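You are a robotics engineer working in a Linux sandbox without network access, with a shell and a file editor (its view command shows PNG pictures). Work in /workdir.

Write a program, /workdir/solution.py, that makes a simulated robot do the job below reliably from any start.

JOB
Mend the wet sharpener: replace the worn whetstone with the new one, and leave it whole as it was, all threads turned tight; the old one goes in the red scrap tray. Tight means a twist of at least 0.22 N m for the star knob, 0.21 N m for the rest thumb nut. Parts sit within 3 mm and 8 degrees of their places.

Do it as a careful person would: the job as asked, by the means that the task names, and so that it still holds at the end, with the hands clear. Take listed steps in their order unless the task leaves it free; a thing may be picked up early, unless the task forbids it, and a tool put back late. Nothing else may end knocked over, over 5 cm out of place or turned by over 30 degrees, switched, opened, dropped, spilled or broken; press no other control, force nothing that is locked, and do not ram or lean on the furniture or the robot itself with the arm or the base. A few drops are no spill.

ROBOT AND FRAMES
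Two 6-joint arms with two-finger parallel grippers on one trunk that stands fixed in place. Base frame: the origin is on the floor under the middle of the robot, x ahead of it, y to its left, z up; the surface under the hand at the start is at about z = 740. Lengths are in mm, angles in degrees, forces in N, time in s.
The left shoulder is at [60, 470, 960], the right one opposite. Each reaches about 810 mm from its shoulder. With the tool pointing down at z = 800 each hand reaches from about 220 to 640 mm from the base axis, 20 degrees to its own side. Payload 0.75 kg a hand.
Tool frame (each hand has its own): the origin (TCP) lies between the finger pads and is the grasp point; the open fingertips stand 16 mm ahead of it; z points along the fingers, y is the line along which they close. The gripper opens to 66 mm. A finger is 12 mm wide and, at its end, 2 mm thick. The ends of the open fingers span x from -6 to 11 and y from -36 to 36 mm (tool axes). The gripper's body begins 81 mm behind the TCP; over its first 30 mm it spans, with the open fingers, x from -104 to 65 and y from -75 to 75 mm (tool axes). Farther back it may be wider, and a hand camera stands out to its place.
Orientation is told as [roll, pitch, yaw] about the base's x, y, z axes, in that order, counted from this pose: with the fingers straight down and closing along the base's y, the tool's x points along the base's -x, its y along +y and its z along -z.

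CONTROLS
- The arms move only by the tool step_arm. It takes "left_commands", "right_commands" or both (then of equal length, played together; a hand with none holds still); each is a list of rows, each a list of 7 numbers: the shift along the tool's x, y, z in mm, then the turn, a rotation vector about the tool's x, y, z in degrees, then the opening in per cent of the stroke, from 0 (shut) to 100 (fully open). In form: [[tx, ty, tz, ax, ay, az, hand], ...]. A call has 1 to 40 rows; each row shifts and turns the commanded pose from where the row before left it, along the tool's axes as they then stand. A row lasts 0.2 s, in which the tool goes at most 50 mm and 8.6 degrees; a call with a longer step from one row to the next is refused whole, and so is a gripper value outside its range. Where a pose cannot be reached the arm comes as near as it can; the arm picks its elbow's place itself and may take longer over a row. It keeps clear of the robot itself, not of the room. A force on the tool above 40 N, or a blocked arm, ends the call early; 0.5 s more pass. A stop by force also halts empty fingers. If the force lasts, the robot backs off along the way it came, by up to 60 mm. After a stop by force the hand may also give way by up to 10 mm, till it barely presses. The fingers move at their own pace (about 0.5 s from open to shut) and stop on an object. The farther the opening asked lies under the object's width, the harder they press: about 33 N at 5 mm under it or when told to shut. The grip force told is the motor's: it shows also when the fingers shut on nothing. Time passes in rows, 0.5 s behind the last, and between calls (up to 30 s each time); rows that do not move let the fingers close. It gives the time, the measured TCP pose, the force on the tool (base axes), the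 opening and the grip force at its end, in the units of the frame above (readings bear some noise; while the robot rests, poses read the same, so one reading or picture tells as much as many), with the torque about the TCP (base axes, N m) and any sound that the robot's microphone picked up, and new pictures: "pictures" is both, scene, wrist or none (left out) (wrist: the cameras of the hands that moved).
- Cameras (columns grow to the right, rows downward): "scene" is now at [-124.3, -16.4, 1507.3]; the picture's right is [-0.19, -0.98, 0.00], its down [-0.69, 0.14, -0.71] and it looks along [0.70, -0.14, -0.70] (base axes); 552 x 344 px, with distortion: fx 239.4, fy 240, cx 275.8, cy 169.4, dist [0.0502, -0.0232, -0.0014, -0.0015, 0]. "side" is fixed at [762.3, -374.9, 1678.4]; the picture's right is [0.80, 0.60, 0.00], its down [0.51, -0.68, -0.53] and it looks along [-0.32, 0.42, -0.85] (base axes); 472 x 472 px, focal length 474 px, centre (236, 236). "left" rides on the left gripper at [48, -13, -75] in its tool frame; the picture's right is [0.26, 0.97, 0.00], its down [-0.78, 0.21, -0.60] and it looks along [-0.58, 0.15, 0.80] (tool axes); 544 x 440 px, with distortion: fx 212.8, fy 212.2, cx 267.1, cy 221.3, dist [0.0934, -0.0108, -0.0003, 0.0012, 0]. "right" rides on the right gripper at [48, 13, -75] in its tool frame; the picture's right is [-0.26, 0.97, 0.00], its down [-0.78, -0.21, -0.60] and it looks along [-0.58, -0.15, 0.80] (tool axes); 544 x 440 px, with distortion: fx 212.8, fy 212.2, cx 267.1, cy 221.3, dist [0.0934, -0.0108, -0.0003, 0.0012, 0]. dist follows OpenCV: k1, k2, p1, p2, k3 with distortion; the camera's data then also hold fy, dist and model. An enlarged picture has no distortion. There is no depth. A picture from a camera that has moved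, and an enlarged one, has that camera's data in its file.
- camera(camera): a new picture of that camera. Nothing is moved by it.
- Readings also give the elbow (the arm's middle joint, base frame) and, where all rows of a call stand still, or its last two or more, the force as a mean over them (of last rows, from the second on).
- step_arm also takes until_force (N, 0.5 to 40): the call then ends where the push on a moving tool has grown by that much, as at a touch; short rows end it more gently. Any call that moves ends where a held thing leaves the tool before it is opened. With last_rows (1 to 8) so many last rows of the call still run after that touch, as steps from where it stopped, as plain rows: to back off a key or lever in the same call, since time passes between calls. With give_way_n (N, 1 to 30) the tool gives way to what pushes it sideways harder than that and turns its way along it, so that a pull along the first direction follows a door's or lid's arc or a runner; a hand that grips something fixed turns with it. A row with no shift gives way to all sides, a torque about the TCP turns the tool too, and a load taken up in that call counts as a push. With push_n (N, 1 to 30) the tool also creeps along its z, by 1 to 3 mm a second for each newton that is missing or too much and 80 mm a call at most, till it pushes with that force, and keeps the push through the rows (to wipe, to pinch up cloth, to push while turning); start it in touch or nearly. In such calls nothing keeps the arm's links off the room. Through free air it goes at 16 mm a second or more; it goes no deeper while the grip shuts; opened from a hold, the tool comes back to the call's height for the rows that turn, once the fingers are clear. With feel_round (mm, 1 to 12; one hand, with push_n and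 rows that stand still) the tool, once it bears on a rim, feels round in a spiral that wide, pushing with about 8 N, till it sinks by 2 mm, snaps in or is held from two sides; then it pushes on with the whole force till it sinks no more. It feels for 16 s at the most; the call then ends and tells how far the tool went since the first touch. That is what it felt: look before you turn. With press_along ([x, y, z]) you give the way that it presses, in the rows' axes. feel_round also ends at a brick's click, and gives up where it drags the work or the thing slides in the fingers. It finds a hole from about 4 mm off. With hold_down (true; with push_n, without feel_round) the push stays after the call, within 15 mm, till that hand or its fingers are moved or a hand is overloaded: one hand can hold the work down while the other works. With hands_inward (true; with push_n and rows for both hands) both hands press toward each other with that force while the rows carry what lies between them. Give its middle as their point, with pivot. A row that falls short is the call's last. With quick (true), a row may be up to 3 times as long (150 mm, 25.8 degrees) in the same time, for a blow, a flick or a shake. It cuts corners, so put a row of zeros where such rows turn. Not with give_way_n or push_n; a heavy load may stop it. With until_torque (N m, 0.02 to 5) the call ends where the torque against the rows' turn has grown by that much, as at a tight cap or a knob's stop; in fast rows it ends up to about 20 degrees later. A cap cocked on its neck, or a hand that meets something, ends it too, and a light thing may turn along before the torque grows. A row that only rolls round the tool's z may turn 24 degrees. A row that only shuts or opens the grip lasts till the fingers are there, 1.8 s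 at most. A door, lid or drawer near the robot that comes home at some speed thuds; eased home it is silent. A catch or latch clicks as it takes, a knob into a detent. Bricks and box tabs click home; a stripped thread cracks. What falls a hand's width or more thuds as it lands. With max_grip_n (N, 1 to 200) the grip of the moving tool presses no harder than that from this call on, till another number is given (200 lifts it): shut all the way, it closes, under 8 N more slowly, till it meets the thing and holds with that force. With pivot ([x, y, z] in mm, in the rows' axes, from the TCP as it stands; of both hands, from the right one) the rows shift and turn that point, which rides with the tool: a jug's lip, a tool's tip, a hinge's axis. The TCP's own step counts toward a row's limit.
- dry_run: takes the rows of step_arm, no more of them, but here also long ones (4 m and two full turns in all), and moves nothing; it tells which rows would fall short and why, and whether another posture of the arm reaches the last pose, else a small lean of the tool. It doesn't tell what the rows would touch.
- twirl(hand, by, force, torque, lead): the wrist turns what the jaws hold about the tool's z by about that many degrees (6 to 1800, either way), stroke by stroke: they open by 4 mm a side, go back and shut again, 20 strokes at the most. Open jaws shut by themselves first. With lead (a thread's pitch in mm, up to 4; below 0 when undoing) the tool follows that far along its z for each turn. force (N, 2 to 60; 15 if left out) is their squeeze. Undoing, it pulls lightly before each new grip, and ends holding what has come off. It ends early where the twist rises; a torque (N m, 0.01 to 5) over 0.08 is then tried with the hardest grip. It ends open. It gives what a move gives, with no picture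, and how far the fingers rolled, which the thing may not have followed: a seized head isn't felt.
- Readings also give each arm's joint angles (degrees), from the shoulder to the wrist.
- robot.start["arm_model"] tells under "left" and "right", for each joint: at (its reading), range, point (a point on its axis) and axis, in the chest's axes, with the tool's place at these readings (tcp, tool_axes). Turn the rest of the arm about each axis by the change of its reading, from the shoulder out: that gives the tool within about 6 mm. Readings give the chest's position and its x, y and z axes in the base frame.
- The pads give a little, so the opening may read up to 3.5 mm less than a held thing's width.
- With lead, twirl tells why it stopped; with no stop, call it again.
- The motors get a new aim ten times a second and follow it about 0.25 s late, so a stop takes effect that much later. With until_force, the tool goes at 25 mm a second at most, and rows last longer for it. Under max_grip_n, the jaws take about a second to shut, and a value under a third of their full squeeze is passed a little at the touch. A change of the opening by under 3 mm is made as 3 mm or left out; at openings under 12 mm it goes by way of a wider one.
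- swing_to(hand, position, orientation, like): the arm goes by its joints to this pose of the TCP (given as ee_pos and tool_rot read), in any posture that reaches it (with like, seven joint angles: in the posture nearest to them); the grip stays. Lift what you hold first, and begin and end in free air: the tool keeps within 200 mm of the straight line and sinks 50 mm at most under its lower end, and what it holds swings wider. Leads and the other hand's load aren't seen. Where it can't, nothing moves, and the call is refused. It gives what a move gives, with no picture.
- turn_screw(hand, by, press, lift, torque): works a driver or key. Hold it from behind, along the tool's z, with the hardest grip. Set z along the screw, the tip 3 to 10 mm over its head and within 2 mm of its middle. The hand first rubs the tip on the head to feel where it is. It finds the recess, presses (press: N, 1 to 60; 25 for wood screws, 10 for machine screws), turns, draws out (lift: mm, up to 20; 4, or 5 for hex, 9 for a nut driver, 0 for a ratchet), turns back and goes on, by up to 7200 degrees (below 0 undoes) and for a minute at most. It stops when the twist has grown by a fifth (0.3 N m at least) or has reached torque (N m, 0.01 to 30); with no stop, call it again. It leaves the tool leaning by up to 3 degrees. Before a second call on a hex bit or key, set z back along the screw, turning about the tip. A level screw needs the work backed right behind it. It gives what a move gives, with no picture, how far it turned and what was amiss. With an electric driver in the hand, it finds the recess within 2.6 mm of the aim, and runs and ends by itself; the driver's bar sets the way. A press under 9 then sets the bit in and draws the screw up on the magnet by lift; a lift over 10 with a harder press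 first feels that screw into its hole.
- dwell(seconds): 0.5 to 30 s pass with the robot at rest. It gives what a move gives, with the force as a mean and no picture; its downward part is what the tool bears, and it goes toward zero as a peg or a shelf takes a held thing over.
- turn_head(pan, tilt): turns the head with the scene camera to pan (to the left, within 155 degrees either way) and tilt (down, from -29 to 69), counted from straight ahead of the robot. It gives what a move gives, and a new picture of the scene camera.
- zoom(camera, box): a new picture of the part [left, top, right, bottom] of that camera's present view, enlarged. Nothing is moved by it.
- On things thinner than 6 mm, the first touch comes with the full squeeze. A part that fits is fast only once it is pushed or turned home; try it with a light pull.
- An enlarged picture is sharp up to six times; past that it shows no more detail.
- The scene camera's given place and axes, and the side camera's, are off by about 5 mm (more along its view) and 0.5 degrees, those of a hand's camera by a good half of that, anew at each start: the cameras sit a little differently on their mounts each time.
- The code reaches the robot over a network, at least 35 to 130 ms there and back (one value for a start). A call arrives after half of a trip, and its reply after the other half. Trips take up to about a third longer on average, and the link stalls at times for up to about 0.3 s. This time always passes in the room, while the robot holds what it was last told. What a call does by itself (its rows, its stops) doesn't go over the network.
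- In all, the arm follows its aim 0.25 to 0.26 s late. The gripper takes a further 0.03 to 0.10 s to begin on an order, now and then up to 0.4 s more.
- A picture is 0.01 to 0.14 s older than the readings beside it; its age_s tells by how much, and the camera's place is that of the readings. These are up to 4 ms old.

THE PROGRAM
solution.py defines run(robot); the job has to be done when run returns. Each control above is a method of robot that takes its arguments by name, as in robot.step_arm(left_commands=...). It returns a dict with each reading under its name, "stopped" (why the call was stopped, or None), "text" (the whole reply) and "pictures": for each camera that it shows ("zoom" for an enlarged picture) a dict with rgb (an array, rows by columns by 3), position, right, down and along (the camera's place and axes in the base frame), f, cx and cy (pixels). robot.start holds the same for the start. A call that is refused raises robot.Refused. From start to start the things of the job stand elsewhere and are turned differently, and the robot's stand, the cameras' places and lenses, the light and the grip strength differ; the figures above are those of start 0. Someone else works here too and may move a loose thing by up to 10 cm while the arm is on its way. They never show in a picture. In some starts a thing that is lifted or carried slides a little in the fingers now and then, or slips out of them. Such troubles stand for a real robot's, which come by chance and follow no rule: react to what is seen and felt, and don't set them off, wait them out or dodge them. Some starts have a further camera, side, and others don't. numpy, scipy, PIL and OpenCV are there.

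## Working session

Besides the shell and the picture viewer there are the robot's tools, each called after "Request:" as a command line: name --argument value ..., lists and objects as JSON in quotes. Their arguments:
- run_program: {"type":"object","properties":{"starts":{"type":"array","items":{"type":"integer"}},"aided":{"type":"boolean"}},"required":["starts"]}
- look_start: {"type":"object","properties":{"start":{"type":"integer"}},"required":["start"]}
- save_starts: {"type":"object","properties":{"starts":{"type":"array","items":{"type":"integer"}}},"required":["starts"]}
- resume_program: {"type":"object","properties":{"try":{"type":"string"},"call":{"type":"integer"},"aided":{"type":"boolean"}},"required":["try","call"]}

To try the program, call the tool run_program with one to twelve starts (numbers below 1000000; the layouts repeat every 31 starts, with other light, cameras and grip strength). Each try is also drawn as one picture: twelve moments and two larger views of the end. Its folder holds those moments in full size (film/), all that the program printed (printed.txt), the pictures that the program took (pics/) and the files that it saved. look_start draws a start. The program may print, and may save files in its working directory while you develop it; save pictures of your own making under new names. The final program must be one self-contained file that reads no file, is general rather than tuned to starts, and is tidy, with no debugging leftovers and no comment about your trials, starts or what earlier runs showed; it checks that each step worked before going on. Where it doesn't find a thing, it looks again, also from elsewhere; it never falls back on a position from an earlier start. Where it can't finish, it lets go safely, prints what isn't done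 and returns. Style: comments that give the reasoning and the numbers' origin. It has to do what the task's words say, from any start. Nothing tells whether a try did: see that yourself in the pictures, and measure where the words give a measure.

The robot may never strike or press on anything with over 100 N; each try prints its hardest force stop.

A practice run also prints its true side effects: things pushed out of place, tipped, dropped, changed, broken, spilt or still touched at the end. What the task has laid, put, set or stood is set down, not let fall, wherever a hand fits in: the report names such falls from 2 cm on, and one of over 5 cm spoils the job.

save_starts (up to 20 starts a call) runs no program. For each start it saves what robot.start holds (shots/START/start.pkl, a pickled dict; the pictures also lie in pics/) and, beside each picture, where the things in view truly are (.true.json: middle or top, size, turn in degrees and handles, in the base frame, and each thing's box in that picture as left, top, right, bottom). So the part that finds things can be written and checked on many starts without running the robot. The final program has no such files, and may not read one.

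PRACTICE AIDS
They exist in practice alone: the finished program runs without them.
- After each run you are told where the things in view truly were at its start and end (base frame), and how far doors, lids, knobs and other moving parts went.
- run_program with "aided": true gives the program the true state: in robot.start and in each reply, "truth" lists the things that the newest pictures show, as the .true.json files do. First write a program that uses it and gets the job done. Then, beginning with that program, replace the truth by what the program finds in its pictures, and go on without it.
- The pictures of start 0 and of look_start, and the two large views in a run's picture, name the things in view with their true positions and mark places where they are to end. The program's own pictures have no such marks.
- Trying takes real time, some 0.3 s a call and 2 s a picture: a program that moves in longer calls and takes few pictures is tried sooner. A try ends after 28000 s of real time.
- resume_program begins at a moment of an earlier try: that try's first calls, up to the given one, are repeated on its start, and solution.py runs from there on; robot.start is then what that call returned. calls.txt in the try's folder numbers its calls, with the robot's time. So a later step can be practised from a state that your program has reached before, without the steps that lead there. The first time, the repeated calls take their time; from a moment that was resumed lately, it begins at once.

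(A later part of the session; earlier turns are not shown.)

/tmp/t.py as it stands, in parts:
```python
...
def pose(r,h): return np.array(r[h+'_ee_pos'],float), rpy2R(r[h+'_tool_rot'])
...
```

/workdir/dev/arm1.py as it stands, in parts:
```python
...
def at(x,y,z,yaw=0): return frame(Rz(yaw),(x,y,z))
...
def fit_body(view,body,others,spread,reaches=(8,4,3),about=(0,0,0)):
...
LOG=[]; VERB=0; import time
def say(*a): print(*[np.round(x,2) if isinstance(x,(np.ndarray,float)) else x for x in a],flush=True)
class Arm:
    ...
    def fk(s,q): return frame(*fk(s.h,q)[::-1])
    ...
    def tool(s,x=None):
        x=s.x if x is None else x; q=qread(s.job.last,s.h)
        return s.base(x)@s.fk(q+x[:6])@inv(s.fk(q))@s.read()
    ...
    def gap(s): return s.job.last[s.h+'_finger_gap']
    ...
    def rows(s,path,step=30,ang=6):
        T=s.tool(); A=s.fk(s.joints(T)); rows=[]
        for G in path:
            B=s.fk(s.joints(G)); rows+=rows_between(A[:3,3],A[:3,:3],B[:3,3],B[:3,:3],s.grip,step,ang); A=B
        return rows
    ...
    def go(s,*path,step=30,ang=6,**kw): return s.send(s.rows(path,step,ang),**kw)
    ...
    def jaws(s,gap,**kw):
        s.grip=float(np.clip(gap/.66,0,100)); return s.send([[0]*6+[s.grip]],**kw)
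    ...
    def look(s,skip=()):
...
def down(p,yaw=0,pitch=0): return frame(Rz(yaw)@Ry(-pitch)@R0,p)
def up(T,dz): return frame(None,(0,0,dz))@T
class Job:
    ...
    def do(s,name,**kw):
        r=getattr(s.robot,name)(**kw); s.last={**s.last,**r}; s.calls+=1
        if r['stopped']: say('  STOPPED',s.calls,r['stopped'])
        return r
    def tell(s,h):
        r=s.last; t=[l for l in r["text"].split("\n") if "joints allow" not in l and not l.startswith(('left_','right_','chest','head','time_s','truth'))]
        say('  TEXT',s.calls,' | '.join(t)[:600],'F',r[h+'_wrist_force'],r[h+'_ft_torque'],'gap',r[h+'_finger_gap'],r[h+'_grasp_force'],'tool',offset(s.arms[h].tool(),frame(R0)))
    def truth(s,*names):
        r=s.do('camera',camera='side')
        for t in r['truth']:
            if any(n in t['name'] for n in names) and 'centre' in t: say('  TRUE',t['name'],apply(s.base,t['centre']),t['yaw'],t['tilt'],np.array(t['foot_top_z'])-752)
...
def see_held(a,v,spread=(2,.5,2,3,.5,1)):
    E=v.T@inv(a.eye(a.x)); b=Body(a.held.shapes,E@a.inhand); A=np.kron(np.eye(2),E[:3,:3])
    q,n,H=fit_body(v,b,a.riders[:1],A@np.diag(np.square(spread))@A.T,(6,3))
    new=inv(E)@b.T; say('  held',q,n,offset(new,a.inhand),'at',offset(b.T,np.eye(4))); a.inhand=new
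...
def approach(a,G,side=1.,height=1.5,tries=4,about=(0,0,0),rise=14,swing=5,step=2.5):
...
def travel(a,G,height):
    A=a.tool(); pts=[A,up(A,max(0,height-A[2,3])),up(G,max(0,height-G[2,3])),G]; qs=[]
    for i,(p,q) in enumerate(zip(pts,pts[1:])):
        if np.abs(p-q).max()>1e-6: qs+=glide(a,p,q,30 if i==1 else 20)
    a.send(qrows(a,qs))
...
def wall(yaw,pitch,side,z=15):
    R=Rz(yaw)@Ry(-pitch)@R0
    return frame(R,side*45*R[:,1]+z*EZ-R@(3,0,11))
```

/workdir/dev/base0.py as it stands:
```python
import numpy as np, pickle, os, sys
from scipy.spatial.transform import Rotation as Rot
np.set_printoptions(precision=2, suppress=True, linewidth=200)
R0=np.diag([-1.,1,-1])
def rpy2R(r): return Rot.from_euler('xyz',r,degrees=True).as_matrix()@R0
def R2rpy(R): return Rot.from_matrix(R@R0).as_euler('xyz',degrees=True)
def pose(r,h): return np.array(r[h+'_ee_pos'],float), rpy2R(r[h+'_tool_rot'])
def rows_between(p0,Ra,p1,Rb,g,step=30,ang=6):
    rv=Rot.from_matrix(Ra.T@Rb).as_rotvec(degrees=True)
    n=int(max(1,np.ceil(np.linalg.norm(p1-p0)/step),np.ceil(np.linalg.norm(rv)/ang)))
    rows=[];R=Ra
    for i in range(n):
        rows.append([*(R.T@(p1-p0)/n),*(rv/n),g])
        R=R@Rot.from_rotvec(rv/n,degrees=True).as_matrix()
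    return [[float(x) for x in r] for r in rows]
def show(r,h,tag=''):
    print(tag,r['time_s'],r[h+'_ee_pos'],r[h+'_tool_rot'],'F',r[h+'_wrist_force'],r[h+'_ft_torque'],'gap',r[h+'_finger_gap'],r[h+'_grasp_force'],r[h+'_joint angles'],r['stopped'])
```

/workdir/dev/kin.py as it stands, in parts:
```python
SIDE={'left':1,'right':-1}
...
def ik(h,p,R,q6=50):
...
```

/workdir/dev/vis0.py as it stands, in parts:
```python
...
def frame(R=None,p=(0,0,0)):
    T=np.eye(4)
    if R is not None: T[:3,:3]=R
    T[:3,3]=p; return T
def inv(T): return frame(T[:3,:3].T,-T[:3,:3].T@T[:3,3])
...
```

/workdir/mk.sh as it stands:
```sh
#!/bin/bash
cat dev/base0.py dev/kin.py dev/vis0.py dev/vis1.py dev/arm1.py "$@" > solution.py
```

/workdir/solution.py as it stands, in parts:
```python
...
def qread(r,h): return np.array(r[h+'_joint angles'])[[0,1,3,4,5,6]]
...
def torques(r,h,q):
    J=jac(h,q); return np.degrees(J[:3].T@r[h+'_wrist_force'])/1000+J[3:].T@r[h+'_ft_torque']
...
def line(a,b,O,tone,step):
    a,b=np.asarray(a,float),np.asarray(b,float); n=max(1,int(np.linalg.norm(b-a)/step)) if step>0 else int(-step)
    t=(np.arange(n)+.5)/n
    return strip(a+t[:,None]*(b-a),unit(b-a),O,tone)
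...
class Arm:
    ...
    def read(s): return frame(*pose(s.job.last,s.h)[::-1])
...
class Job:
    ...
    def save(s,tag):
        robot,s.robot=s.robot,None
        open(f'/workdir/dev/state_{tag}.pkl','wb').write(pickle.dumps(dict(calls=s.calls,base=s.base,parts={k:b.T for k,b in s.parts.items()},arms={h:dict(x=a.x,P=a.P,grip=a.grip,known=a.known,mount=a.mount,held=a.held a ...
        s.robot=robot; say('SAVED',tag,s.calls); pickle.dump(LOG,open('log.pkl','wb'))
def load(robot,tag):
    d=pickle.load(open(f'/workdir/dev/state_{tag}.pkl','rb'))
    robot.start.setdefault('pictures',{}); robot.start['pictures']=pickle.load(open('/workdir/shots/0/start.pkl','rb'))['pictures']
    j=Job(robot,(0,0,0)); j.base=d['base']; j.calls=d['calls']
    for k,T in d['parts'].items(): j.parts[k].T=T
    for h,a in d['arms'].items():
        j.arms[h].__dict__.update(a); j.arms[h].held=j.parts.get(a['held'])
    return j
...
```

View /workdir/v/a.png

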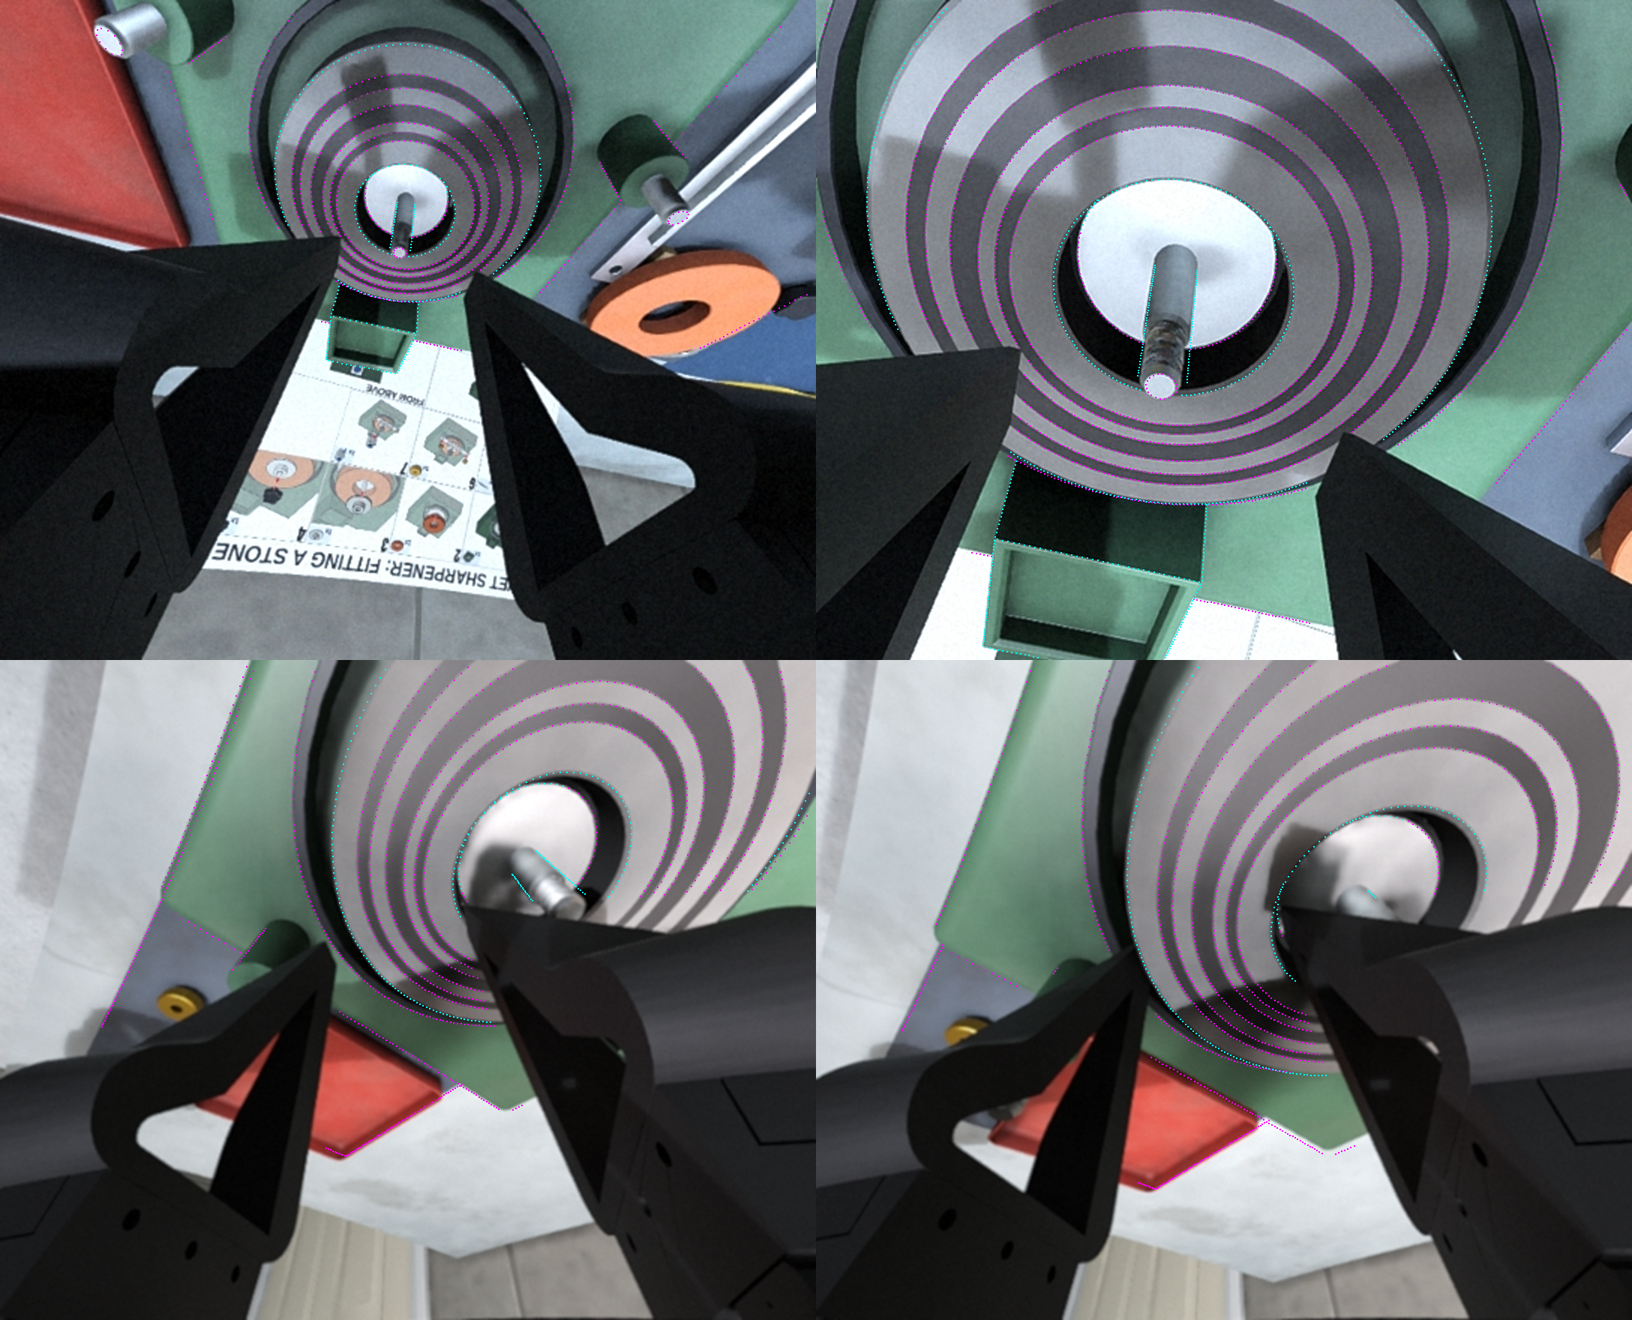

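```bash
cd /workdir; head -8 dev/e5.py; cat > dev/e10.py <<'E'
def run(robot):
    tr={t['name']:t for t in robot.start['truth']}
    c=tr['stone flange']['centre']
    j=Job(robot,(c[0],c[1],752)); a=j.arms['left']; P=j.parts
    a.go(down((-60,20,250),0,0)); a.look(); a.go(down((-30,60,200),0,0)); a.look()
    S=P['new']
    for yaw,pitch,side,z in ((-60,0,-1,10),(-60,0,-1,4),(0,30,1,10),(0,45,-1,10)):
        say('=====',yaw,pitch,side,z)
        G=S.T@wall(yaw,pitch,side,z+5); a.grip=50/.66; travel(a,up(G,30),120)
        v=a.look(skip=[S]); q=fit_body(v,S,a.riders,(6,6,1,.3,.3,.1)); say('stone',q[:2],S.T[:3,3]); S.T=at(*S.T[:2,3],12); j.truth('new')
        G=S.T@wall(yaw,pitch,side,z+5); approach(a,G,swing=3); a.look(); a.jaws(0); j.tell('left'); j.truth('new')
        a.held=S; a.inhand=inv(a.tool())@S.T
        for i in range(5):
            a.go(up(a.tool(),10),step=3); j.tell('left'); j.truth('new')
        v=a.look(); see_held(a,v,(3,3,3,5,5,5))
        a.go(up(a.tool(),30),step=15); j.do('dwell',seconds=3); j.tell('left'); j.truth('new')
        if a.gap()<30: break
        a.go(up(G,8),step=5); j.truth('new'); a.go(up(G,-2),step=2); j.tell('left'); j.truth('new'); a.held=None; a.jaws(50); a.go(up(a.tool(),45),step=10); j.truth('new')
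    pickle.dump(LOG,open('log.pkl','wb'))
E
./mk.sh dev/e10.py
```

```text
def run(robot):
    j=load(robot,'nut6'); a=j.arms['left']; b=j.arms['right']; P=j.parts; t=time.time()
    for method in 'AB':
      for dx,dy in ((-1,-1),(3,2),(0,3),(2,-2.5)):
        D=at(-47+dx,95+dy,137)@inv(a.inhand); about=a.inhand[:3,3]
        a.go(up(D,14)); a.go(up(D,4),step=1.5); e=a.servo(up(D,4),1,3,about=about,tries=4); t0=j.last['time_s']
        def rep(): e=apply(a.tool(),about)-[-47,95,137]; say('TEST',method,dx,dy,e,j.last['left_wrist_force'],j.last['time_s']-t0); return e
        e=rep()
```

Request:
run_program --starts '[0]' --aided true

```text
start 0: the program ran to its end; ended at 162 s after 132 calls; force stops 0; side effects: none; picture: runs/021_start0/film.png
truly, at the start (base frame, mm): new whetstone middle [500.0, 325.0, 774.0], turned -90.0 degrees; stone flange middle [415.0, 50.0, 864.0], turned -90.0 degrees; tool rest middle [368.0, 50.0, 874.0], turned -90.0 degrees; drip feeder middle [507.0, 50.0, 891.0], turned -90.0 degrees; star knob middle [415.0, 50.0, 881.0], turned -90.0 degrees; rest thumb nut middle [368.0, 145.0, 881.0], turned -90.0 degrees; rest thumb nut middle [368.0, -45.0, 881.0], turned -90.0 degrees; worn whetstone middle [415.0, 50.0, 847.0], turned -90.0 degrees; red scrap tray top [485.0, -225.0, 756.0], turned 90.0 degrees; wet sharpener middle [440.0, 50.0, 820.0], turned -90.0 degrees; sharpener board middle [445.0, 50.0, 752.0], turned -90.0 degrees; red scrap tray middle [485.0, -225.0, 763.0], turned -90.0 degrees
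truly, at the end (base frame, mm): new whetstone middle [508.0, 318.0, 774.0], turned -93.0 degrees; stone flange middle [415.0, 50.0, 864.0], turned -90.0 degrees; tool rest middle [368.0, 50.0, 874.0], turned -90.0 degrees; drip feeder middle [507.0, 50.0, 891.0], turned -90.0 degrees; star knob middle [415.0, 50.0, 881.0], turned -90.0 degrees; rest thumb nut middle [368.0, 145.0, 881.0], turned -90.0 degrees; rest thumb nut middle [368.0, -45.0, 881.0], turned -90.0 degrees; worn whetstone middle [415.0, 50.0, 847.0], turned -90.0 degrees; red scrap tray top [485.0, -225.0, 756.0], turned 90.0 degrees; wet sharpener middle [440.0, 50.0, 820.0], turned -90.0 degrees; sharpener board middle [445.0, 50.0, 752.0], turned -90.0 degrees; sharpener leaflet middle [751.0, 140.0, 873.0], turned -100.0 degrees; red scrap tray middle [485.0, -225.0, 763.0], turned -90.0 degrees; yellow polishing cloth middle [711.0, 598.0, 757.0], its own corners [[746.0, 572.0, 740.0], [786.0, 640.0, 742.0], [605.0, 658.0, 741.0], [709.0, 480.0, 741.0]], 32% lying open; green boot sock middle [475.0, 708.0, 743.0], its own corners (two of the hem, then the upper outer ends) [[303.0, 753.0, 746.0], [476.0, 622.0, 741.0], [663.0, 716.0, 742.0], [624.0, 787.0, 745.0]], the middle of its top edge [462.0, 720.0, 742.0], 100% lying open
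6  99.7    0.51 -27.25  -0.34]
  TRUE new whetstone [ 73. 275.  83.] -93.0 1 [70. 95.]
  TRUE new whetstone [ 92. 269.  43.] -94.0 3 [30. 57.]
  TEXT 98  F [-2.3, -0.3, 1.0] [0.14, 0.27, 0.07] gap 40.5 32.5 tool [ 85.88 315.79  40.3   -0.33 -30.89   0.08]
  TRUE new whetstone [ 87. 272.  24.] -93.0 2 [11. 37.]
  TRUE new whetstone [ 87. 272.  22.] -93.0 0 [12. 32.]
===== 0 45 -1 10
  look 104 0.44 40 innov [ 0.01  0.25 -0.28  0.58  0.2  -0.3 ] left [ 0.33 -0.04  0.26  0.4   0.07 -0.15]
stone (np.float64(0.861904761904762), np.int64(181)) [ 89.4  271.63  12.58]
  TRUE new whetstone [ 87. 272.  22.] -93.0 0 [12. 32.]
  approach [ 0.9 -2.8  1.5] [ 0.4 -0.6  1.1] [ 0.41 -0.6   1.09 -0.13 -0.11 -0.11]
  look 109 0.87 150 innov [-0.73 -0.04 -0.69  0.07 -0.29 -0.06] left [-0.25  0.18 -0.19  0.04 -0.15 -0.1 ]
  TEXT 110  F [0.1, 1.7, 1.5] [0.08, -0.02, -0.2] gap 41.9 33.1 tool [ 84.45 227.65  36.34   0.67 -45.02   0.18]
  TRUE new whetstone [ 85. 272.  22.] -90.0 0 [12. 32.]
  TEXT 112  F [4.4, -0.8, -3.9] [-0.12, -0.1, -0.05] gap 41.6 32.4 tool [ 82.77 228.08  36.33   0.88 -44.26   0.26]
  TRUE new whetstone [ 83. 272.  22.] -90.0 0 [12. 32.]
  TEXT 114  F [2.0, -1.4, -6.7] [-0.02, 0.06, 0.08] gap 41.0 30.4 tool [ 78.24 227.59  40.49   0.69 -43.39   0.1 ]
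  TRUE new whetstone [ 80. 272.  25.] -91.0 3 [11. 39.]
  TEXT 116  F [2.7, -1.8, -8.4] [-0.23, -0.03, 0.04] gap 40.8 29.1 tool [ 77.89 227.43  49.42   0.63 -43.35   0.07]
  TRUE new whetstone [ 81. 272.  32.] -93.0 7 [12. 52.]
  TEXT 118  F [2.7, -1.9, -7.6] [-0.2, 0.0, -0.02] gap 40.8 28.9 tool [ 77.61 227.5   58.78   0.63 -43.23   0.38]
  TRUE new whetstone [ 81. 272.  42.] -93.0 7 [21. 62.]
  TEXT 120  F [1.8, -0.9, -8.0] [-0.18, -0.01, 0.05] gap 40.5 29.4 tool [ 77.74 227.74  69.27   0.67 -43.31   0.4 ]
  TRUE new whetstone [ 81. 273.  52.] -93.0 7 [32. 73.]
  look 122 0.85 23 innov [-0.08 -0.   -0.15 -0.23  0.07  0.11] left [-0.05 -0.01 -0.12 -0.23  0.06  0.11]
  held 0.26 46 [ 0.22  0.76 -0.63  0.76 -2.38 -0.79] at [ 80.77 272.43  44.66  -1.39  -0.62   0.44]
  TEXT 124  F [1.5, -0.4, -7.2] [-0.18, 0.02, 0.02] gap 40.5 29.2 tool [ 75.25 228.1   97.73   0.62 -42.94   0.39]
  TRUE new whetstone [ 79. 273.  81.] -93.0 7 [ 61. 101.]
  TRUE new whetstone [ 89. 267.  38.] -94.0 10 [14. 61.]
  TEXT 128  F [-5.3, 0.2, 5.3] [0.38, 0.61, 0.23] gap 40.5 29.3 tool [ 88.31 223.48  43.02  -0.05 -46.28  -0.6 ]
  TRUE new whetstone [ 92. 268.  27.] -93.0 6 [10. 44.]
  TRUE new whetstone [ 93. 268.  22.] -93.0 0 [12. 32.]
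```

```bash
cd /workdir; cat runs/021_start0/printed.txt | cut -c1-170
```

```text
  fingers 0.98 102 [-3.14 -0.96 -0.62  0.    0.   -0.  ]
  look 2 0.85 769 innov [-2.41 -5.78 -3.85  1.   -2.46  1.51] left [-0.03 -0.05 -0.02  0.01 -0.01  0.  ]
  look 4 0.9 797 innov [ 0.62 -0.27  0.4   0.14  0.02 -0.03] left [ 0.05 -0.08  0.09  0.04  0.01 -0.01]
===== -60 0 -1 10
  look 6 0.87 54 innov [ 0.71 -0.32  0.33  0.4   0.12 -0.18] left [ 0.31  0.01  0.04  0.    0.06 -0.04]
stone (np.float64(0.8755980861244019), np.int64(183)) [ 85.02 275.47  11.56]
  TRUE new whetstone [ 85. 275.  22.] -90.0 0 [12. 32.]
  approach [-0.3 -1.7  0.8] [-1.8 -2.7 -0.5] [-0.6 -1.  -0. ] [ 0.1 -0.2  0.4] [ 0.06 -0.18  0.39  0.12  0.05 -0.16]
  look 13 0.92 217 innov [ 0.92 -0.1   1.29  0.06  0.49 -0.05] left [ 0.14  0.04  0.17 -0.02  0.11 -0.01]
  TEXT 14  F [-0.6, 1.5, 3.2] [-0.11, 0.06, 0.09] gap 39.2 33.0 tool [ 47.66 250.49  38.17   0.14   0.23 -60.01]
  TRUE new whetstone [ 84. 275.  22.] -90.0 0 [12. 32.]
  TEXT 16  F [4.5, -1.5, -3.2] [0.01, -0.26, -0.11] gap 39.2 33.1 tool [ 45.52 250.89  38.35   0.22   0.93 -60.28]
  TRUE new whetstone [ 82. 276.  22.] -90.0 0 [12. 33.]
  TEXT 18  F [3.8, -1.3, -6.8] [-0.12, 0.15, -0.04] gap 39.2 33.0 tool [ 39.79 252.45  40.96  -0.22   2.58 -60.09]
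  TRUE new whetstone [ 76. 277.  24.] -90.0 2 [12. 37.]
  TEXT 20  F [0.8, -0.7, -7.4] [-0.15, 0.13, -0.03] gap 39.2 32.8 tool [ 37.85 253.26  48.64  -0.28   3.02 -60.12]
  TRUE new whetstone [ 74. 278.  31.] -90.0 2 [18. 45.]
  TEXT 22  F [1.9, 0.5, -7.8] [-0.13, 0.14, -0.03] gap 39.2 33.0 tool [ 36.49 253.42  58.13  -0.29   3.16 -59.97]
  TRUE new whetstone [ 73. 279.  41.] -90.0 2 [28. 54.]
  TEXT 24  F [0.0, -0.4, -6.8] [-0.16, 0.18, 0.0] gap 39.2 33.3 tool [ 35.85 253.58  68.82  -0.25   3.16 -59.81]
  TRUE new whetstone [ 72. 279.  52.] -90.0 2 [38. 65.]
  look 26 0.88 36 innov [ 0.09 -0.12  0.03 -0.03 -0.03  0.03] left [ 0.02 -0.13 -0.05 -0.01 -0.01  0.03]
  held 0.89 161 [ 0.09 -0.46  0.08 -0.16 -0.68  0.02] at [ 71.85 278.74  41.96   0.55   2.12   0.11]
  TEXT 28  F [0.5, 0.3, -7.1] [-0.12, 0.13, 0.05] gap 39.2 33.4 tool [ 34.97 252.9  100.1   -0.53   2.92 -60.04]
  TRUE new whetstone [ 71. 278.  83.] -90.0 2 [70. 95.]
  TRUE new whetstone [ 92. 270.  45.] -90.0 2 [31. 59.]
  TEXT 32  F [0.2, 0.7, 1.3] [-0.07, 0.31, 0.06] gap 39.2 32.6 tool [ 48.82 249.91  38.39   0.26  -0.36 -60.22]
  TRUE new whetstone [ 85. 275.  22.] -90.0 0 [12. 33.]
  TRUE new whetstone [ 85. 275.  22.] -90.0 0 [12. 32.]
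===== -60 0 -1 4
  look 38 0.87 54 innov [ 0.07 -0.4  -0.31 -0.01  0.06 -0.03] left [ 0.2  -0.37 -0.17 -0.02  0.02 -0.02]
stone (np.float64(0.863849765258216), np.int64(184)) [ 85.6  274.22  12.11]
  TRUE new whetstone [ 85. 275.  22.] -90.0 0 [12. 32.]
  approach [ 0.  -2.7  0. ] [ 1.  -0.9  0.9] [ 2.4 -1.   1.1] [-2.   1.6 -1.1] [ 1.03 -0.64 -0.57  0.06 -0.23  0.04]
  look 46 0.9 199 innov [ 1.64 -0.8   0.73  0.09  0.25 -0.23] left [ 0.42 -0.03  0.29  0.06  0.17 -0.13]
  TEXT 47  F [0.1, 0.0, 7.3] [-0.14, 0.33, 0.09] gap 39.2 32.7 tool [ 48.36 249.25  32.64   0.02   0.13 -59.96]
  TRUE new whetstone [ 84. 274.  22.] -91.0 0 [12. 32.]
  TEXT 49  F [3.2, -0.5, -3.5] [-0.2, -0.25, 0.01] gap 39.2 32.7 tool [ 46.73 250.03  33.05   0.18   0.78 -60.23]
  TRUE new whetstone [ 82. 275.  22.] -91.0 0 [12. 32.]
  TEXT 51  F [3.2, -2.2, -6.4] [-0.14, 0.13, -0.04] gap 39.2 33.1 tool [ 42.08 251.15  36.97  -0.16   1.99 -60.06]
  TRUE new whetstone [ 78. 276.  25.] -91.0 1 [14. 37.]
  TEXT 53  F [2.0, -0.8, -6.2] [-0.14, 0.13, -0.03] gap 39.2 33.0 tool [ 40.42 251.84  45.67  -0.23   2.42 -59.9 ]
  TRUE new whetstone [ 76. 277.  31.] -93.0 3 [17. 46.]
  TEXT 55  F [0.6, -1.2, -7.5] [-0.13, 0.13, -0.04] gap 38.9 33.0 tool [ 39.26 252.22  54.16  -0.22   2.57 -59.95]
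  TRUE new whetstone [ 74. 278.  40.] -93.0 3 [25. 55.]
  TEXT 57  F [1.1, -1.2, -6.7] [-0.1, 0.12, 0.05] gap 38.9 33.0 tool [ 37.36 251.82  64.11  -0.58   2.73 -60.19]
  TRUE new whetstone [ 73. 277.  50.] -93.0 3 [35. 65.]
  look 59 0.93 38 innov [-0.17  0.27 -0.1  -0.01  0.02  0.05] left [-0.17  0.24 -0.06 -0.01  0.    0.04]
  held 0.87 152 [-0.27 -0.56  2.11 -0.85  1.08  0.01] at [ 73.38 276.59  40.31   2.     2.2   -0.24]
  TEXT 61  F [1.0, -0.2, -5.9] [-0.11, 0.14, 0.02] gap 38.9 32.8 tool [ 37.43 251.79  94.67  -0.62   2.49 -60.22]
  TRUE new whetstone [ 73. 277.  80.] -93.0 3 [65. 95.]
  TRUE new whetstone [ 92. 271.  43.] -93.0 1 [32. 55.]
  TEXT 65  F [-1.5, 0.8, 6.4] [-0.32, 0.4, -0.04] gap 38.9 33.0 tool [ 50.69 247.08  35.     0.08  -0.77 -59.87]
  TRUE new whetstone [ 86. 272.  22.] -93.0 0 [12. 32.]
  TRUE new whetstone [ 86. 272.  22.] -93.0 0 [12. 32.]
===== 0 30 1 10
  look 71 0.91 48 innov [-0.87 -0.26 -1.41  0.02  0.25  0.43] left [ 0.14 -0.19 -0.41  0.03  0.09  0.33]
stone (np.float64(0.8186528497409327), np.int64(158)) [ 86.64 272.52  11.32]
  TRUE new whetstone [ 86. 272.  22.] -93.0 0 [12. 32.]
  approach [ 1.4 -1.3  3.2] [-1.5 -3.4 -0.9] [-1.2 -1.6  0. ] [-0.9  0.7 -0.6] [ 0.51  1.52  0.62  0.08 -0.19  0.22]
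  look 79 0.82 158 innov [ 0.93 -1.57  1.48  0.2   0.66  0.24] left [ 0.24 -0.88  0.77  0.31  0.48  0.32]
  TEXT 80  F [1.0, 0.9, 2.2] [-0.08, 0.03, 0.03] gap 40.5 32.9 tool [ 84.33 315.9   37.91  -0.23 -29.86  -0.05]
  TRUE new whetstone [ 85. 272.  22.] -93.0 0 [12. 32.]
  TEXT 82  F [3.2, -0.6, -3.9] [-0.1, -0.19, 0.11] gap 40.5 32.8 tool [ 81.68 316.18  38.19  -0.   -28.93   0.21]
  TRUE new whetstone [ 83. 272.  22.] -93.0 0 [12. 32.]
  TEXT 84  F [2.8, -0.4, -7.3] [0.14, -0.02, -0.01] gap 40.5 32.0 tool [ 77.   316.76  41.15   0.18 -27.89  -0.56]
  TRUE new whetstone [ 77. 273.  25.] -94.0 1 [13. 36.]
  TEXT 86  F [2.2, -0.6, -7.8] [0.18, 0.0, 0.01] gap 40.5 32.5 tool [ 76.22 317.52  51.32   0.39 -27.86  -0.49]
  TRUE new whetstone [ 77. 274.  35.] -94.0 1 [23. 46.]
  TEXT 88  F [2.1, -0.5, -7.8] [0.19, -0.04, -0.01] gap 40.5 32.1 tool [ 75.29 318.34  59.58   0.48 -27.7   -0.45]
  TRUE new whetstone [ 75. 275.  43.] -93.0 1 [31. 55.]
  TEXT 90  F [1.9, -0.4, -7.3] [0.16, -0.02, -0.01] gap 40.5 32.7 tool [ 74.15 319.07  69.33   0.69 -27.65  -0.29]
  TRUE new whetstone [ 75. 276.  53.] -93.0 1 [40. 65.]
  look 92 1.0 18 innov [-0.    0.09  0.07  0.03 -0.2   0.28] left [-0.08 -0.11 -0.09  0.   -0.19  0.26]
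  held 0.84 136 [-0.37 -1.15  0.17  0.38 -1.73 -0.23] at [ 76.35 275.38  43.29   0.52   0.29   0.29]
  TEXT 94  F [0.6, -1.1, -7.2] [0.18, -0.07, 0.02] gap 40.5 33.0 tool [ 72.35 318.76  99.7    0.51 -27.25  -0.34]
  TRUE new whetstone [ 73. 275.  83.] -93.0 1 [70. 95.]
  TRUE new whetstone [ 92. 269.  43.] -94.0 3 [30. 57.]
  TEXT 98  F [-2.3, -0.3, 1.0] [0.14, 0.27, 0.07] gap 40.5 32.5 tool [ 85.88 315.79  40.3   -0.33 -30.89   0.08]
  TRUE new whetstone [ 87. 272.  24.] -93.0 2 [11. 37.]
  TRUE new whetstone [ 87. 272.  22.] -93.0 0 [12. 32.]
===== 0 45 -1 10
  look 104 0.44 40 innov [ 0.01  0.25 -0.28  0.58  0.2  -0.3 ] left [ 0.33 -0.04  0.26  0.4   0.07 -0.15]
stone (np.float64(0.861904761904762), np.int64(181)) [ 89.4  271.63  12.58]
  TRUE new whetstone [ 87. 272.  22.] -93.0 0 [12. 32.]
  approach [ 0.9 -2.8  1.5] [ 0.4 -0.6  1.1] [ 0.41 -0.6   1.09 -0.13 -0.11 -0.11]
  look 109 0.87 150 innov [-0.73 -0.04 -0.69  0.07 -0.29 -0.06] left [-0.25  0.18 -0.19  0.04 -0.15 -0.1 ]
  TEXT 110  F [0.1, 1.7, 1.5] [0.08, -0.02, -0.2] gap 41.9 33.1 tool [ 84.45 227.65  36.34   0.67 -45.02   0.18]
  TRUE new whetstone [ 85. 272.  22.] -90.0 0 [12. 32.]
  TEXT 112  F [4.4, -0.8, -3.9] [-0.12, -0.1, -0.05] gap 41.6 32.4 tool [ 82.77 228.08  36.33   0.88 -44.26   0.26]
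  TRUE new whetstone [ 83. 272.  22.] -90.0 0 [12. 32.]
  TEXT 114  F [2.0, -1.4, -6.7] [-0.02, 0.06, 0.08] gap 41.0 30.4 tool [ 78.24 227.59  40.49   0.69 -43.39   0.1 ]
  TRUE new whetstone [ 80. 272.  25.] -91.0 3 [11. 39.]
  TEXT 116  F [2.7, -1.8, -8.4] [-0.23, -0.03, 0.04] gap 40.8 29.1 tool [ 77.89 227.43  49.42   0.63 -43.35   0.07]
  TRUE new whetstone [ 81. 272.  32.] -93.0 7 [12. 52.]
  TEXT 118  F [2.7, -1.9, -7.6] [-0.2, 0.0, -0.02] gap 40.8 28.9 tool [ 77.61 227.5   58.78   0.63 -43.23   0.38]
  TRUE new whetstone [ 81. 272.  42.] -93.0 7 [21. 62.]
  TEXT 120  F [1.8, -0.9, -8.0] [-0.18, -0.01, 0.05] gap 40.5 29.4 tool [ 77.74 227.74  69.27   0.67 -43.31   0.4 ]
  TRUE new whetstone [ 81. 273.  52.] -93.0 7 [32. 73.]
  look 122 0.85 23 innov [-0.08 -0.   -0.15 -0.23  0.07  0.11] left [-0.05 -0.01 -0.12 -0.23  0.06  0.11]
  held 0.26 46 [ 0.22  0.76 -0.63  0.76 -2.38 -0.79] at [ 80.77 272.43  44.66  -1.39  -0.62   0.44]
  TEXT 124  F [1.5, -0.4, -7.2] [-0.18, 0.02, 0.02] gap 40.5 29.2 tool [ 75.25 228.1   97.73   0.62 -42.94   0.39]
  TRUE new whetstone [ 79. 273.  81.] -93.0 7 [ 61. 101.]
  TRUE new whetstone [ 89. 267.  38.] -94.0 10 [14. 61.]
  TEXT 128  F [-5.3, 0.2, 5.3] [0.38, 0.61, 0.23] gap 40.5 29.3 tool [ 88.31 223.48  43.02  -0.05 -46.28  -0.6 ]
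  TRUE new whetstone [ 92. 268.  27.] -93.0 6 [10. 44.]
  TRUE new whetstone [ 93. 268.  22.] -93.0 0 [12. 32.]
```

```bash
cd /workdir; cat > dev/e11.py <<'E'
def run(robot):
    rng=np.random.default_rng(1); r=robot.start; out=[]
    C={h:frame(*pose(r,h)[::-1]) for h in SIDE}
    F=lambda h,q: frame(*fk(h,q)[::-1])
    I=lambda h,T: ik(h,T[:3,3],T[:3,:3])
    def go(G,n,tag,extra=0):
        kw={}
        for h in SIDE:
            q0,q1=I(h,C[h]),G[h]; rows=[]
            for t in list(np.arange(1,n+1)/n)+[1]*extra:
                B=F(h,q0+(q1-q0)*t); D=inv(C[h])@B
                rows.append([*map(float,D[:3,3]),*map(float,Rot.from_matrix(D[:3,:3]).as_rotvec(degrees=True)),100]); C[h]=B
            kw[h+'_commands']=rows
        r=robot.step_arm(**kw)
        out.append(dict(tag=tag,n=n,C={h:C[h].copy() for h in SIDE},r={k:v for k,v in r.items() if k not in('pictures','truth')}))
        if r['stopped']: print(tag,r['stopped'])
        return r
    for k,(x,y,z,pitch,yaw) in enumerate(((400,160,960,0,0),(300,300,850,0,-40),(520,330,900,25,30))):
        Q={h:I(h,down((x,y*SIDE[h],z),yaw*SIDE[h],pitch)) for h in SIDE}
        go(Q,16,'far')
        A=np.array([1.5,2.5,2.5,4,4,4])
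        for i in range(49):
            s=np.sin(2*np.pi*i/24)
            go({h:Q[h]+A*s for h in SIDE},1,'sine%d'%k)
        for i in range(24):
            d={h:rng.uniform(-1,1,6)*A for h in SIDE}
            go({h:Q[h]+d[h] for h in SIDE},int(rng.choice([2,4,8])),'rand%d'%k)
            if i%4==0: go({h:Q[h]+d[h] for h in SIDE},1,'still%d'%k)
    pickle.dump(dict(start={k:v for k,v in robot.start.items() if k not in('pictures','truth')},out=out),open('id.pkl','wb'))
E
./mk.sh dev/e11.py
```

```text
(no output)
```

Request:
run_program --starts '[0,41,42]' --aided true

```text
start 0: the program ran to its end; ended at 262 s after 240 calls; force stops 0; side effects: none; picture: runs/022_start0/film.png
truly, at the start (base frame, mm): new whetstone middle [500.0, 325.0, 774.0], turned -90.0 degrees; stone flange middle [415.0, 50.0, 864.0], turned -90.0 degrees; tool rest middle [368.0, 50.0, 874.0], turned -90.0 degrees; drip feeder middle [507.0, 50.0, 891.0], turned -90.0 degrees; star knob middle [415.0, 50.0, 881.0], turned -90.0 degrees; rest thumb nut middle [368.0, 145.0, 881.0], turned -90.0 degrees; rest thumb nut middle [368.0, -45.0, 881.0], turned -90.0 degrees; worn whetstone middle [415.0, 50.0, 847.0], turned -90.0 degrees; red scrap tray top [485.0, -225.0, 756.0], turned 90.0 degrees; wet sharpener middle [440.0, 50.0, 820.0], turned -90.0 degrees; sharpener board middle [445.0, 50.0, 752.0], turned -90.0 degrees; red scrap tray middle [485.0, -225.0, 763.0], turned -90.0 degrees
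truly, at the end (base frame, mm): new whetstone middle [500.0, 325.0, 774.0], turned -90.0 degrees; stone flange middle [415.0, 50.0, 864.0], turned -90.0 degrees; tool rest middle [368.0, 50.0, 874.0], turned -90.0 degrees; drip feeder middle [507.0, 50.0, 891.0], turned -90.0 degrees; star knob middle [415.0, 50.0, 881.0], turned -90.0 degrees; rest thumb nut middle [368.0, 145.0, 881.0], turned -90.0 degrees; rest thumb nut middle [368.0, -45.0, 881.0], turned -90.0 degrees; worn whetstone middle [415.0, 50.0, 847.0], turned -90.0 degrees; red scrap tray top [485.0, -225.0, 756.0], turned 90.0 degrees; red scrap tray middle [485.0, -225.0, 763.0], turned -90.0 degrees; wet sharpener middle [440.0, 50.0, 820.0], turned -90.0 degrees; sharpener leaflet middle [751.0, 140.0, 873.0], turned -100.0 degrees; sharpener board middle [445.0, 50.0, 752.0], turned -90.0 degrees; yellow polishing cloth middle [711.0, 598.0, 757.0], its own corners [[746.0, 572.0, 740.0], [786.0, 640.0, 742.0], [605.0, 658.0, 741.0], [709.0, 480.0, 741.0]], 32% lying open; green boot sock middle [475.0, 708.0, 743.0], its own corners (two of the hem, then the upper outer ends) [[303.0, 753.0, 746.0], [476.0, 622.0, 741.0], [663.0, 716.0, 742.0], [624.0, 787.0, 745.0]], the middle of its top edge [462.0, 720.0, 742.0], 100% lying open

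start 41: the program ran to its end; ended at 261 s after 240 calls; force stops 1, the hardest at 48 N; side effects: none; picture: runs/022_start41/film.png
truly, at the start (base frame, mm): new whetstone middle [500.0, 125.0, 774.0], turned -90.0 degrees; stone flange middle [415.0, -150.0, 864.0], turned -90.0 degrees; tool rest middle [368.0, -150.0, 874.0], turned -90.0 degrees; drip feeder middle [507.0, -150.0, 891.0], turned -90.0 degrees; star knob middle [415.0, -150.0, 881.0], turned -90.0 degrees; rest thumb nut middle [368.0, -55.0, 881.0], turned -90.0 degrees; rest thumb nut middle [368.0, -245.0, 881.0], turned -90.0 degrees; worn whetstone middle [415.0, -150.0, 847.0], turned -90.0 degrees; red scrap tray top [485.0, -425.0, 756.0], turned 90.0 degrees; wet sharpener middle [440.0, -150.0, 820.0], turned -90.0 degrees; red scrap tray middle [485.0, -425.0, 763.0], turned -90.0 degrees; sharpener board middle [445.0, -150.0, 752.0], turned -90.0 degrees
truly, at the end (base frame, mm): new whetstone middle [499.0, 125.0, 774.0], turned -90.0 degrees; stone flange middle [414.0, -150.0, 864.0], turned -90.0 degrees; tool rest middle [367.0, -150.0, 874.0], turned -90.0 degrees; drip feeder middle [506.0, -150.0, 891.0], turned -90.0 degrees; star knob middle [414.0, -150.0, 881.0], turned -90.0 degrees; rest thumb nut middle [367.0, -55.0, 881.0], turned -90.0 degrees; rest thumb nut middle [367.0, -245.0, 881.0], turned -101.0 degrees; worn whetstone middle [414.0, -150.0, 847.0], turned -90.0 degrees; red scrap tray top [484.0, -425.0, 756.0], turned 90.0 degrees; yellow polishing cloth middle [711.0, 397.0, 757.0], its own corners [[746.0, 372.0, 740.0], [786.0, 440.0, 742.0], [605.0, 458.0, 741.0], [709.0, 279.0, 741.0]], 32% lying open; wet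 sharpener middle [439.0, -150.0, 820.0], turned -90.0 degrees; green boot sock middle [475.0, 508.0, 743.0], its own corners (two of the hem, then the upper outer ends) [[303.0, 553.0, 746.0], [476.0, 422.0, 741.0], [663.0, 516.0, 742.0], [624.0, 586.0, 745.0]], the middle of its top edge [462.0, 520.0, 742.0], 100% lying open; sharpener leaflet middle [758.0, -130.0, 873.0], turned -97.0 degrees; red scrap tray middle [484.0, -425.0, 763.0], turned -90.0 degrees; sharpener board middle [444.0, -150.0, 752.0], turned -90.0 degrees; green boot sock middle [475.0, 636.0, 743.0], its own corners (two of the hem, then the upper outer ends) [[303.0, 681.0, 746.0], [476.0, 550.0, 741.0], [663.0, 644.0, 742.0], [624.0, 714.0, 745.0]], the middle of its top edge [462.0, 648.0, 742.0], 100% lying open
far stopped in row 13 (right hand): the force on the tool passed its limit at 48 N (the readings are from after the stop); the commanded pose is now the measured one

start 42: the program ran to its end; ended at 253 s after 240 calls; force stops 0; side effects: none; picture: runs/022_start42/film.png
truly, at the start (base frame, mm): new whetstone middle [450.0, 325.0, 774.0], turned -90.0 degrees; stone flange middle [365.0, 50.0, 864.0], turned -90.0 degrees; tool rest middle [318.0, 50.0, 874.0], turned -90.0 degrees; drip feeder middle [457.0, 50.0, 891.0], turned -90.0 degrees; star knob middle [365.0, 50.0, 881.0], turned -90.0 degrees; rest thumb nut middle [318.0, 145.0, 881.0], turned -90.0 degrees; rest thumb nut middle [318.0, -45.0, 881.0], turned -90.0 degrees; worn whetstone middle [365.0, 50.0, 847.0], turned -90.0 degrees; red scrap tray top [435.0, -225.0, 756.0], turned 90.0 degrees; wet sharpener middle [390.0, 50.0, 820.0], turned -90.0 degrees; red scrap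 tray middle [435.0, -225.0, 763.0], turned -90.0 degrees; sharpener board middle [395.0, 50.0, 752.0], turned -90.0 degrees
truly, at the end (base frame, mm): new whetstone middle [450.0, 325.0, 774.0], turned -90.0 degrees; stone flange middle [365.0, 50.0, 864.0], turned -90.0 degrees; tool rest middle [318.0, 50.0, 874.0], turned -90.0 degrees; drip feeder middle [457.0, 50.0, 891.0], turned -90.0 degrees; star knob middle [365.0, 50.0, 881.0], turned -90.0 degrees; rest thumb nut middle [318.0, 145.0, 881.0], turned -90.0 degrees; rest thumb nut middle [318.0, -45.0, 881.0], turned -90.0 degrees; worn whetstone middle [365.0, 50.0, 847.0], turned -90.0 degrees; red scrap tray top [435.0, -225.0, 756.0], turned 90.0 degrees; red scrap tray middle [435.0, -225.0, 763.0], turned -90.0 degrees; wet sharpener middle [390.0, 50.0, 820.0], turned -90.0 degrees; yellow polishing cloth middle [661.0, 597.0, 757.0], its own corners [[696.0, 572.0, 740.0], [736.0, 640.0, 742.0], [555.0, 658.0, 741.0], [659.0, 479.0, 741.0]], 32% lying open; sharpener board middle [395.0, 50.0, 752.0], turned -90.0 degrees; sharpener leaflet middle [683.0, -6.0, 873.0], turned -96.0 degrees; green boot sock middle [425.0, 708.0, 743.0], its own corners (two of the hem, then the upper outer ends) [[253.0, 753.0, 746.0], [426.0, 622.0, 741.0], [613.0, 716.0, 742.0], [574.0, 786.0, 745.0]], the middle of its top edge [412.0, 720.0, 742.0], 100% lying open
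```

```bash
cd /workdir; ls runs/022*
```

```text
runs/022_start0:
calls.txt
film
film.png
id.pkl
pics
printed.txt
solution.py

runs/022_start41:
calls.txt
film
film.png
id.pkl
pics
printed.txt
solution.py

runs/022_start42:
calls.txt
film
film.png
id.pkl
pics
printed.txt
solution.py
```

```bash
cd /workdir; cat > dev/t3.py <<'E'
exec(open('solution.py').read().split('def run(')[0])
def data(f,h):
    d=pickle.load(open(f,'rb')); o=d['out']
    c=np.array([ik(h,x['C'][h][:3,3],x['C'][h][:3,:3]) for x in o])
    q=np.array([ik(h,*pose(x['r'],h)) for x in o]); qr=np.array([qread(x['r'],h) for x in o])
    tau=np.array([torques(x['r'],h,qq) for x,qq in zip(o,q)])
    return [x['tag'] for x in o],c,q,qr,tau,o
if __name__=='__main__':
    W=np.full((1200,1800,3),255,np.uint8)
    for row,(f,h) in enumerate([('runs/022_start0/id.pkl','left'),('runs/022_start0/id.pkl','right'),('runs/022_start42/id.pkl','left'),('runs/022_start42/id.pkl','right')]):
        tag,c,q,qr,tau,o=data(f,h); print('ik vs read',np.abs(q-qr).max(0))
        for j in range(6):
            ox,oy=j*300+150,row*300+150
            cv2.line(W,(ox-140,oy),(ox+140,oy),(200,200,200))
            for s in (-1,1): cv2.line(W,(ox-140,oy+s*70),(ox+140,oy+s*70),(230,230,230))
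            for k,col in enumerate([(255,0,0),(0,160,0),(0,0,255)]):
                m=np.array([t=='sine%d'%k for t in tag]); x=c[m,j]-c[m,j].mean(); e=(c-q)[m,j]
                pts=np.stack([ox+x/np.abs(x).max()*130,oy-e*70],1).astype(np.int32); cv2.polylines(W,[pts],False,col,1,cv2.LINE_AA)
        for j in range(6):
            e=(c-q)[:,j]; p=np.polyfit(e,tau[:,j],1); print(j,'k',p.round(3),'res',np.std(tau[:,j]-np.polyval(p,e)).round(3))
    Image.fromarray(W).save('v/a.png')
E
python3 dev/t3.py
```

```text
ik vs read [0.1  0.11 0.16 0.17 0.19 0.27]
0 k [-0.13  0.01] res 0.209
1 k [-0.57 -0.14] res 0.344
2 k [-0.84  0.12] res 0.429
3 k [-0.06 -0.03] res 0.114
4 k [-0.2  -0.06] res 0.304
5 k [-0.06  0.01] res 0.036
ik vs read [0.11 0.13 0.14 0.17 0.15 0.27]
0 k [-0.27  0.02] res 0.23
1 k [-0.65  0.08] res 0.395
2 k [-1.16 -0.32] res 0.449
3 k [-0.13 -0.1 ] res 0.125
4 k [-0.2  -0.04] res 0.349
5 k [-0.09  0.04] res 0.037
ik vs read [0.12 0.12 0.15 0.2  0.19 0.24]
0 k [-0.31  0.  ] res 0.21
1 k [-0.62 -0.13] res 0.365
2 k [-1.19  0.33] res 0.431
3 k [-0.1  -0.04] res 0.125
4 k [-0.36 -0.1 ] res 0.338
5 k [-0.09  0.02] res 0.039
ik vs read [0.09 0.11 0.16 0.18 0.21 0.24]
0 k [-0.28  0.01] res 0.25
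1 k [-0.69  0.07] res 0.389
2 k [-1.17 -0.17] res 0.432
3 k [-0.11 -0.07] res 0.129
4 k [-0.24 -0.05] res 0.338
5 k [-0.08  0.02] res 0.037
```

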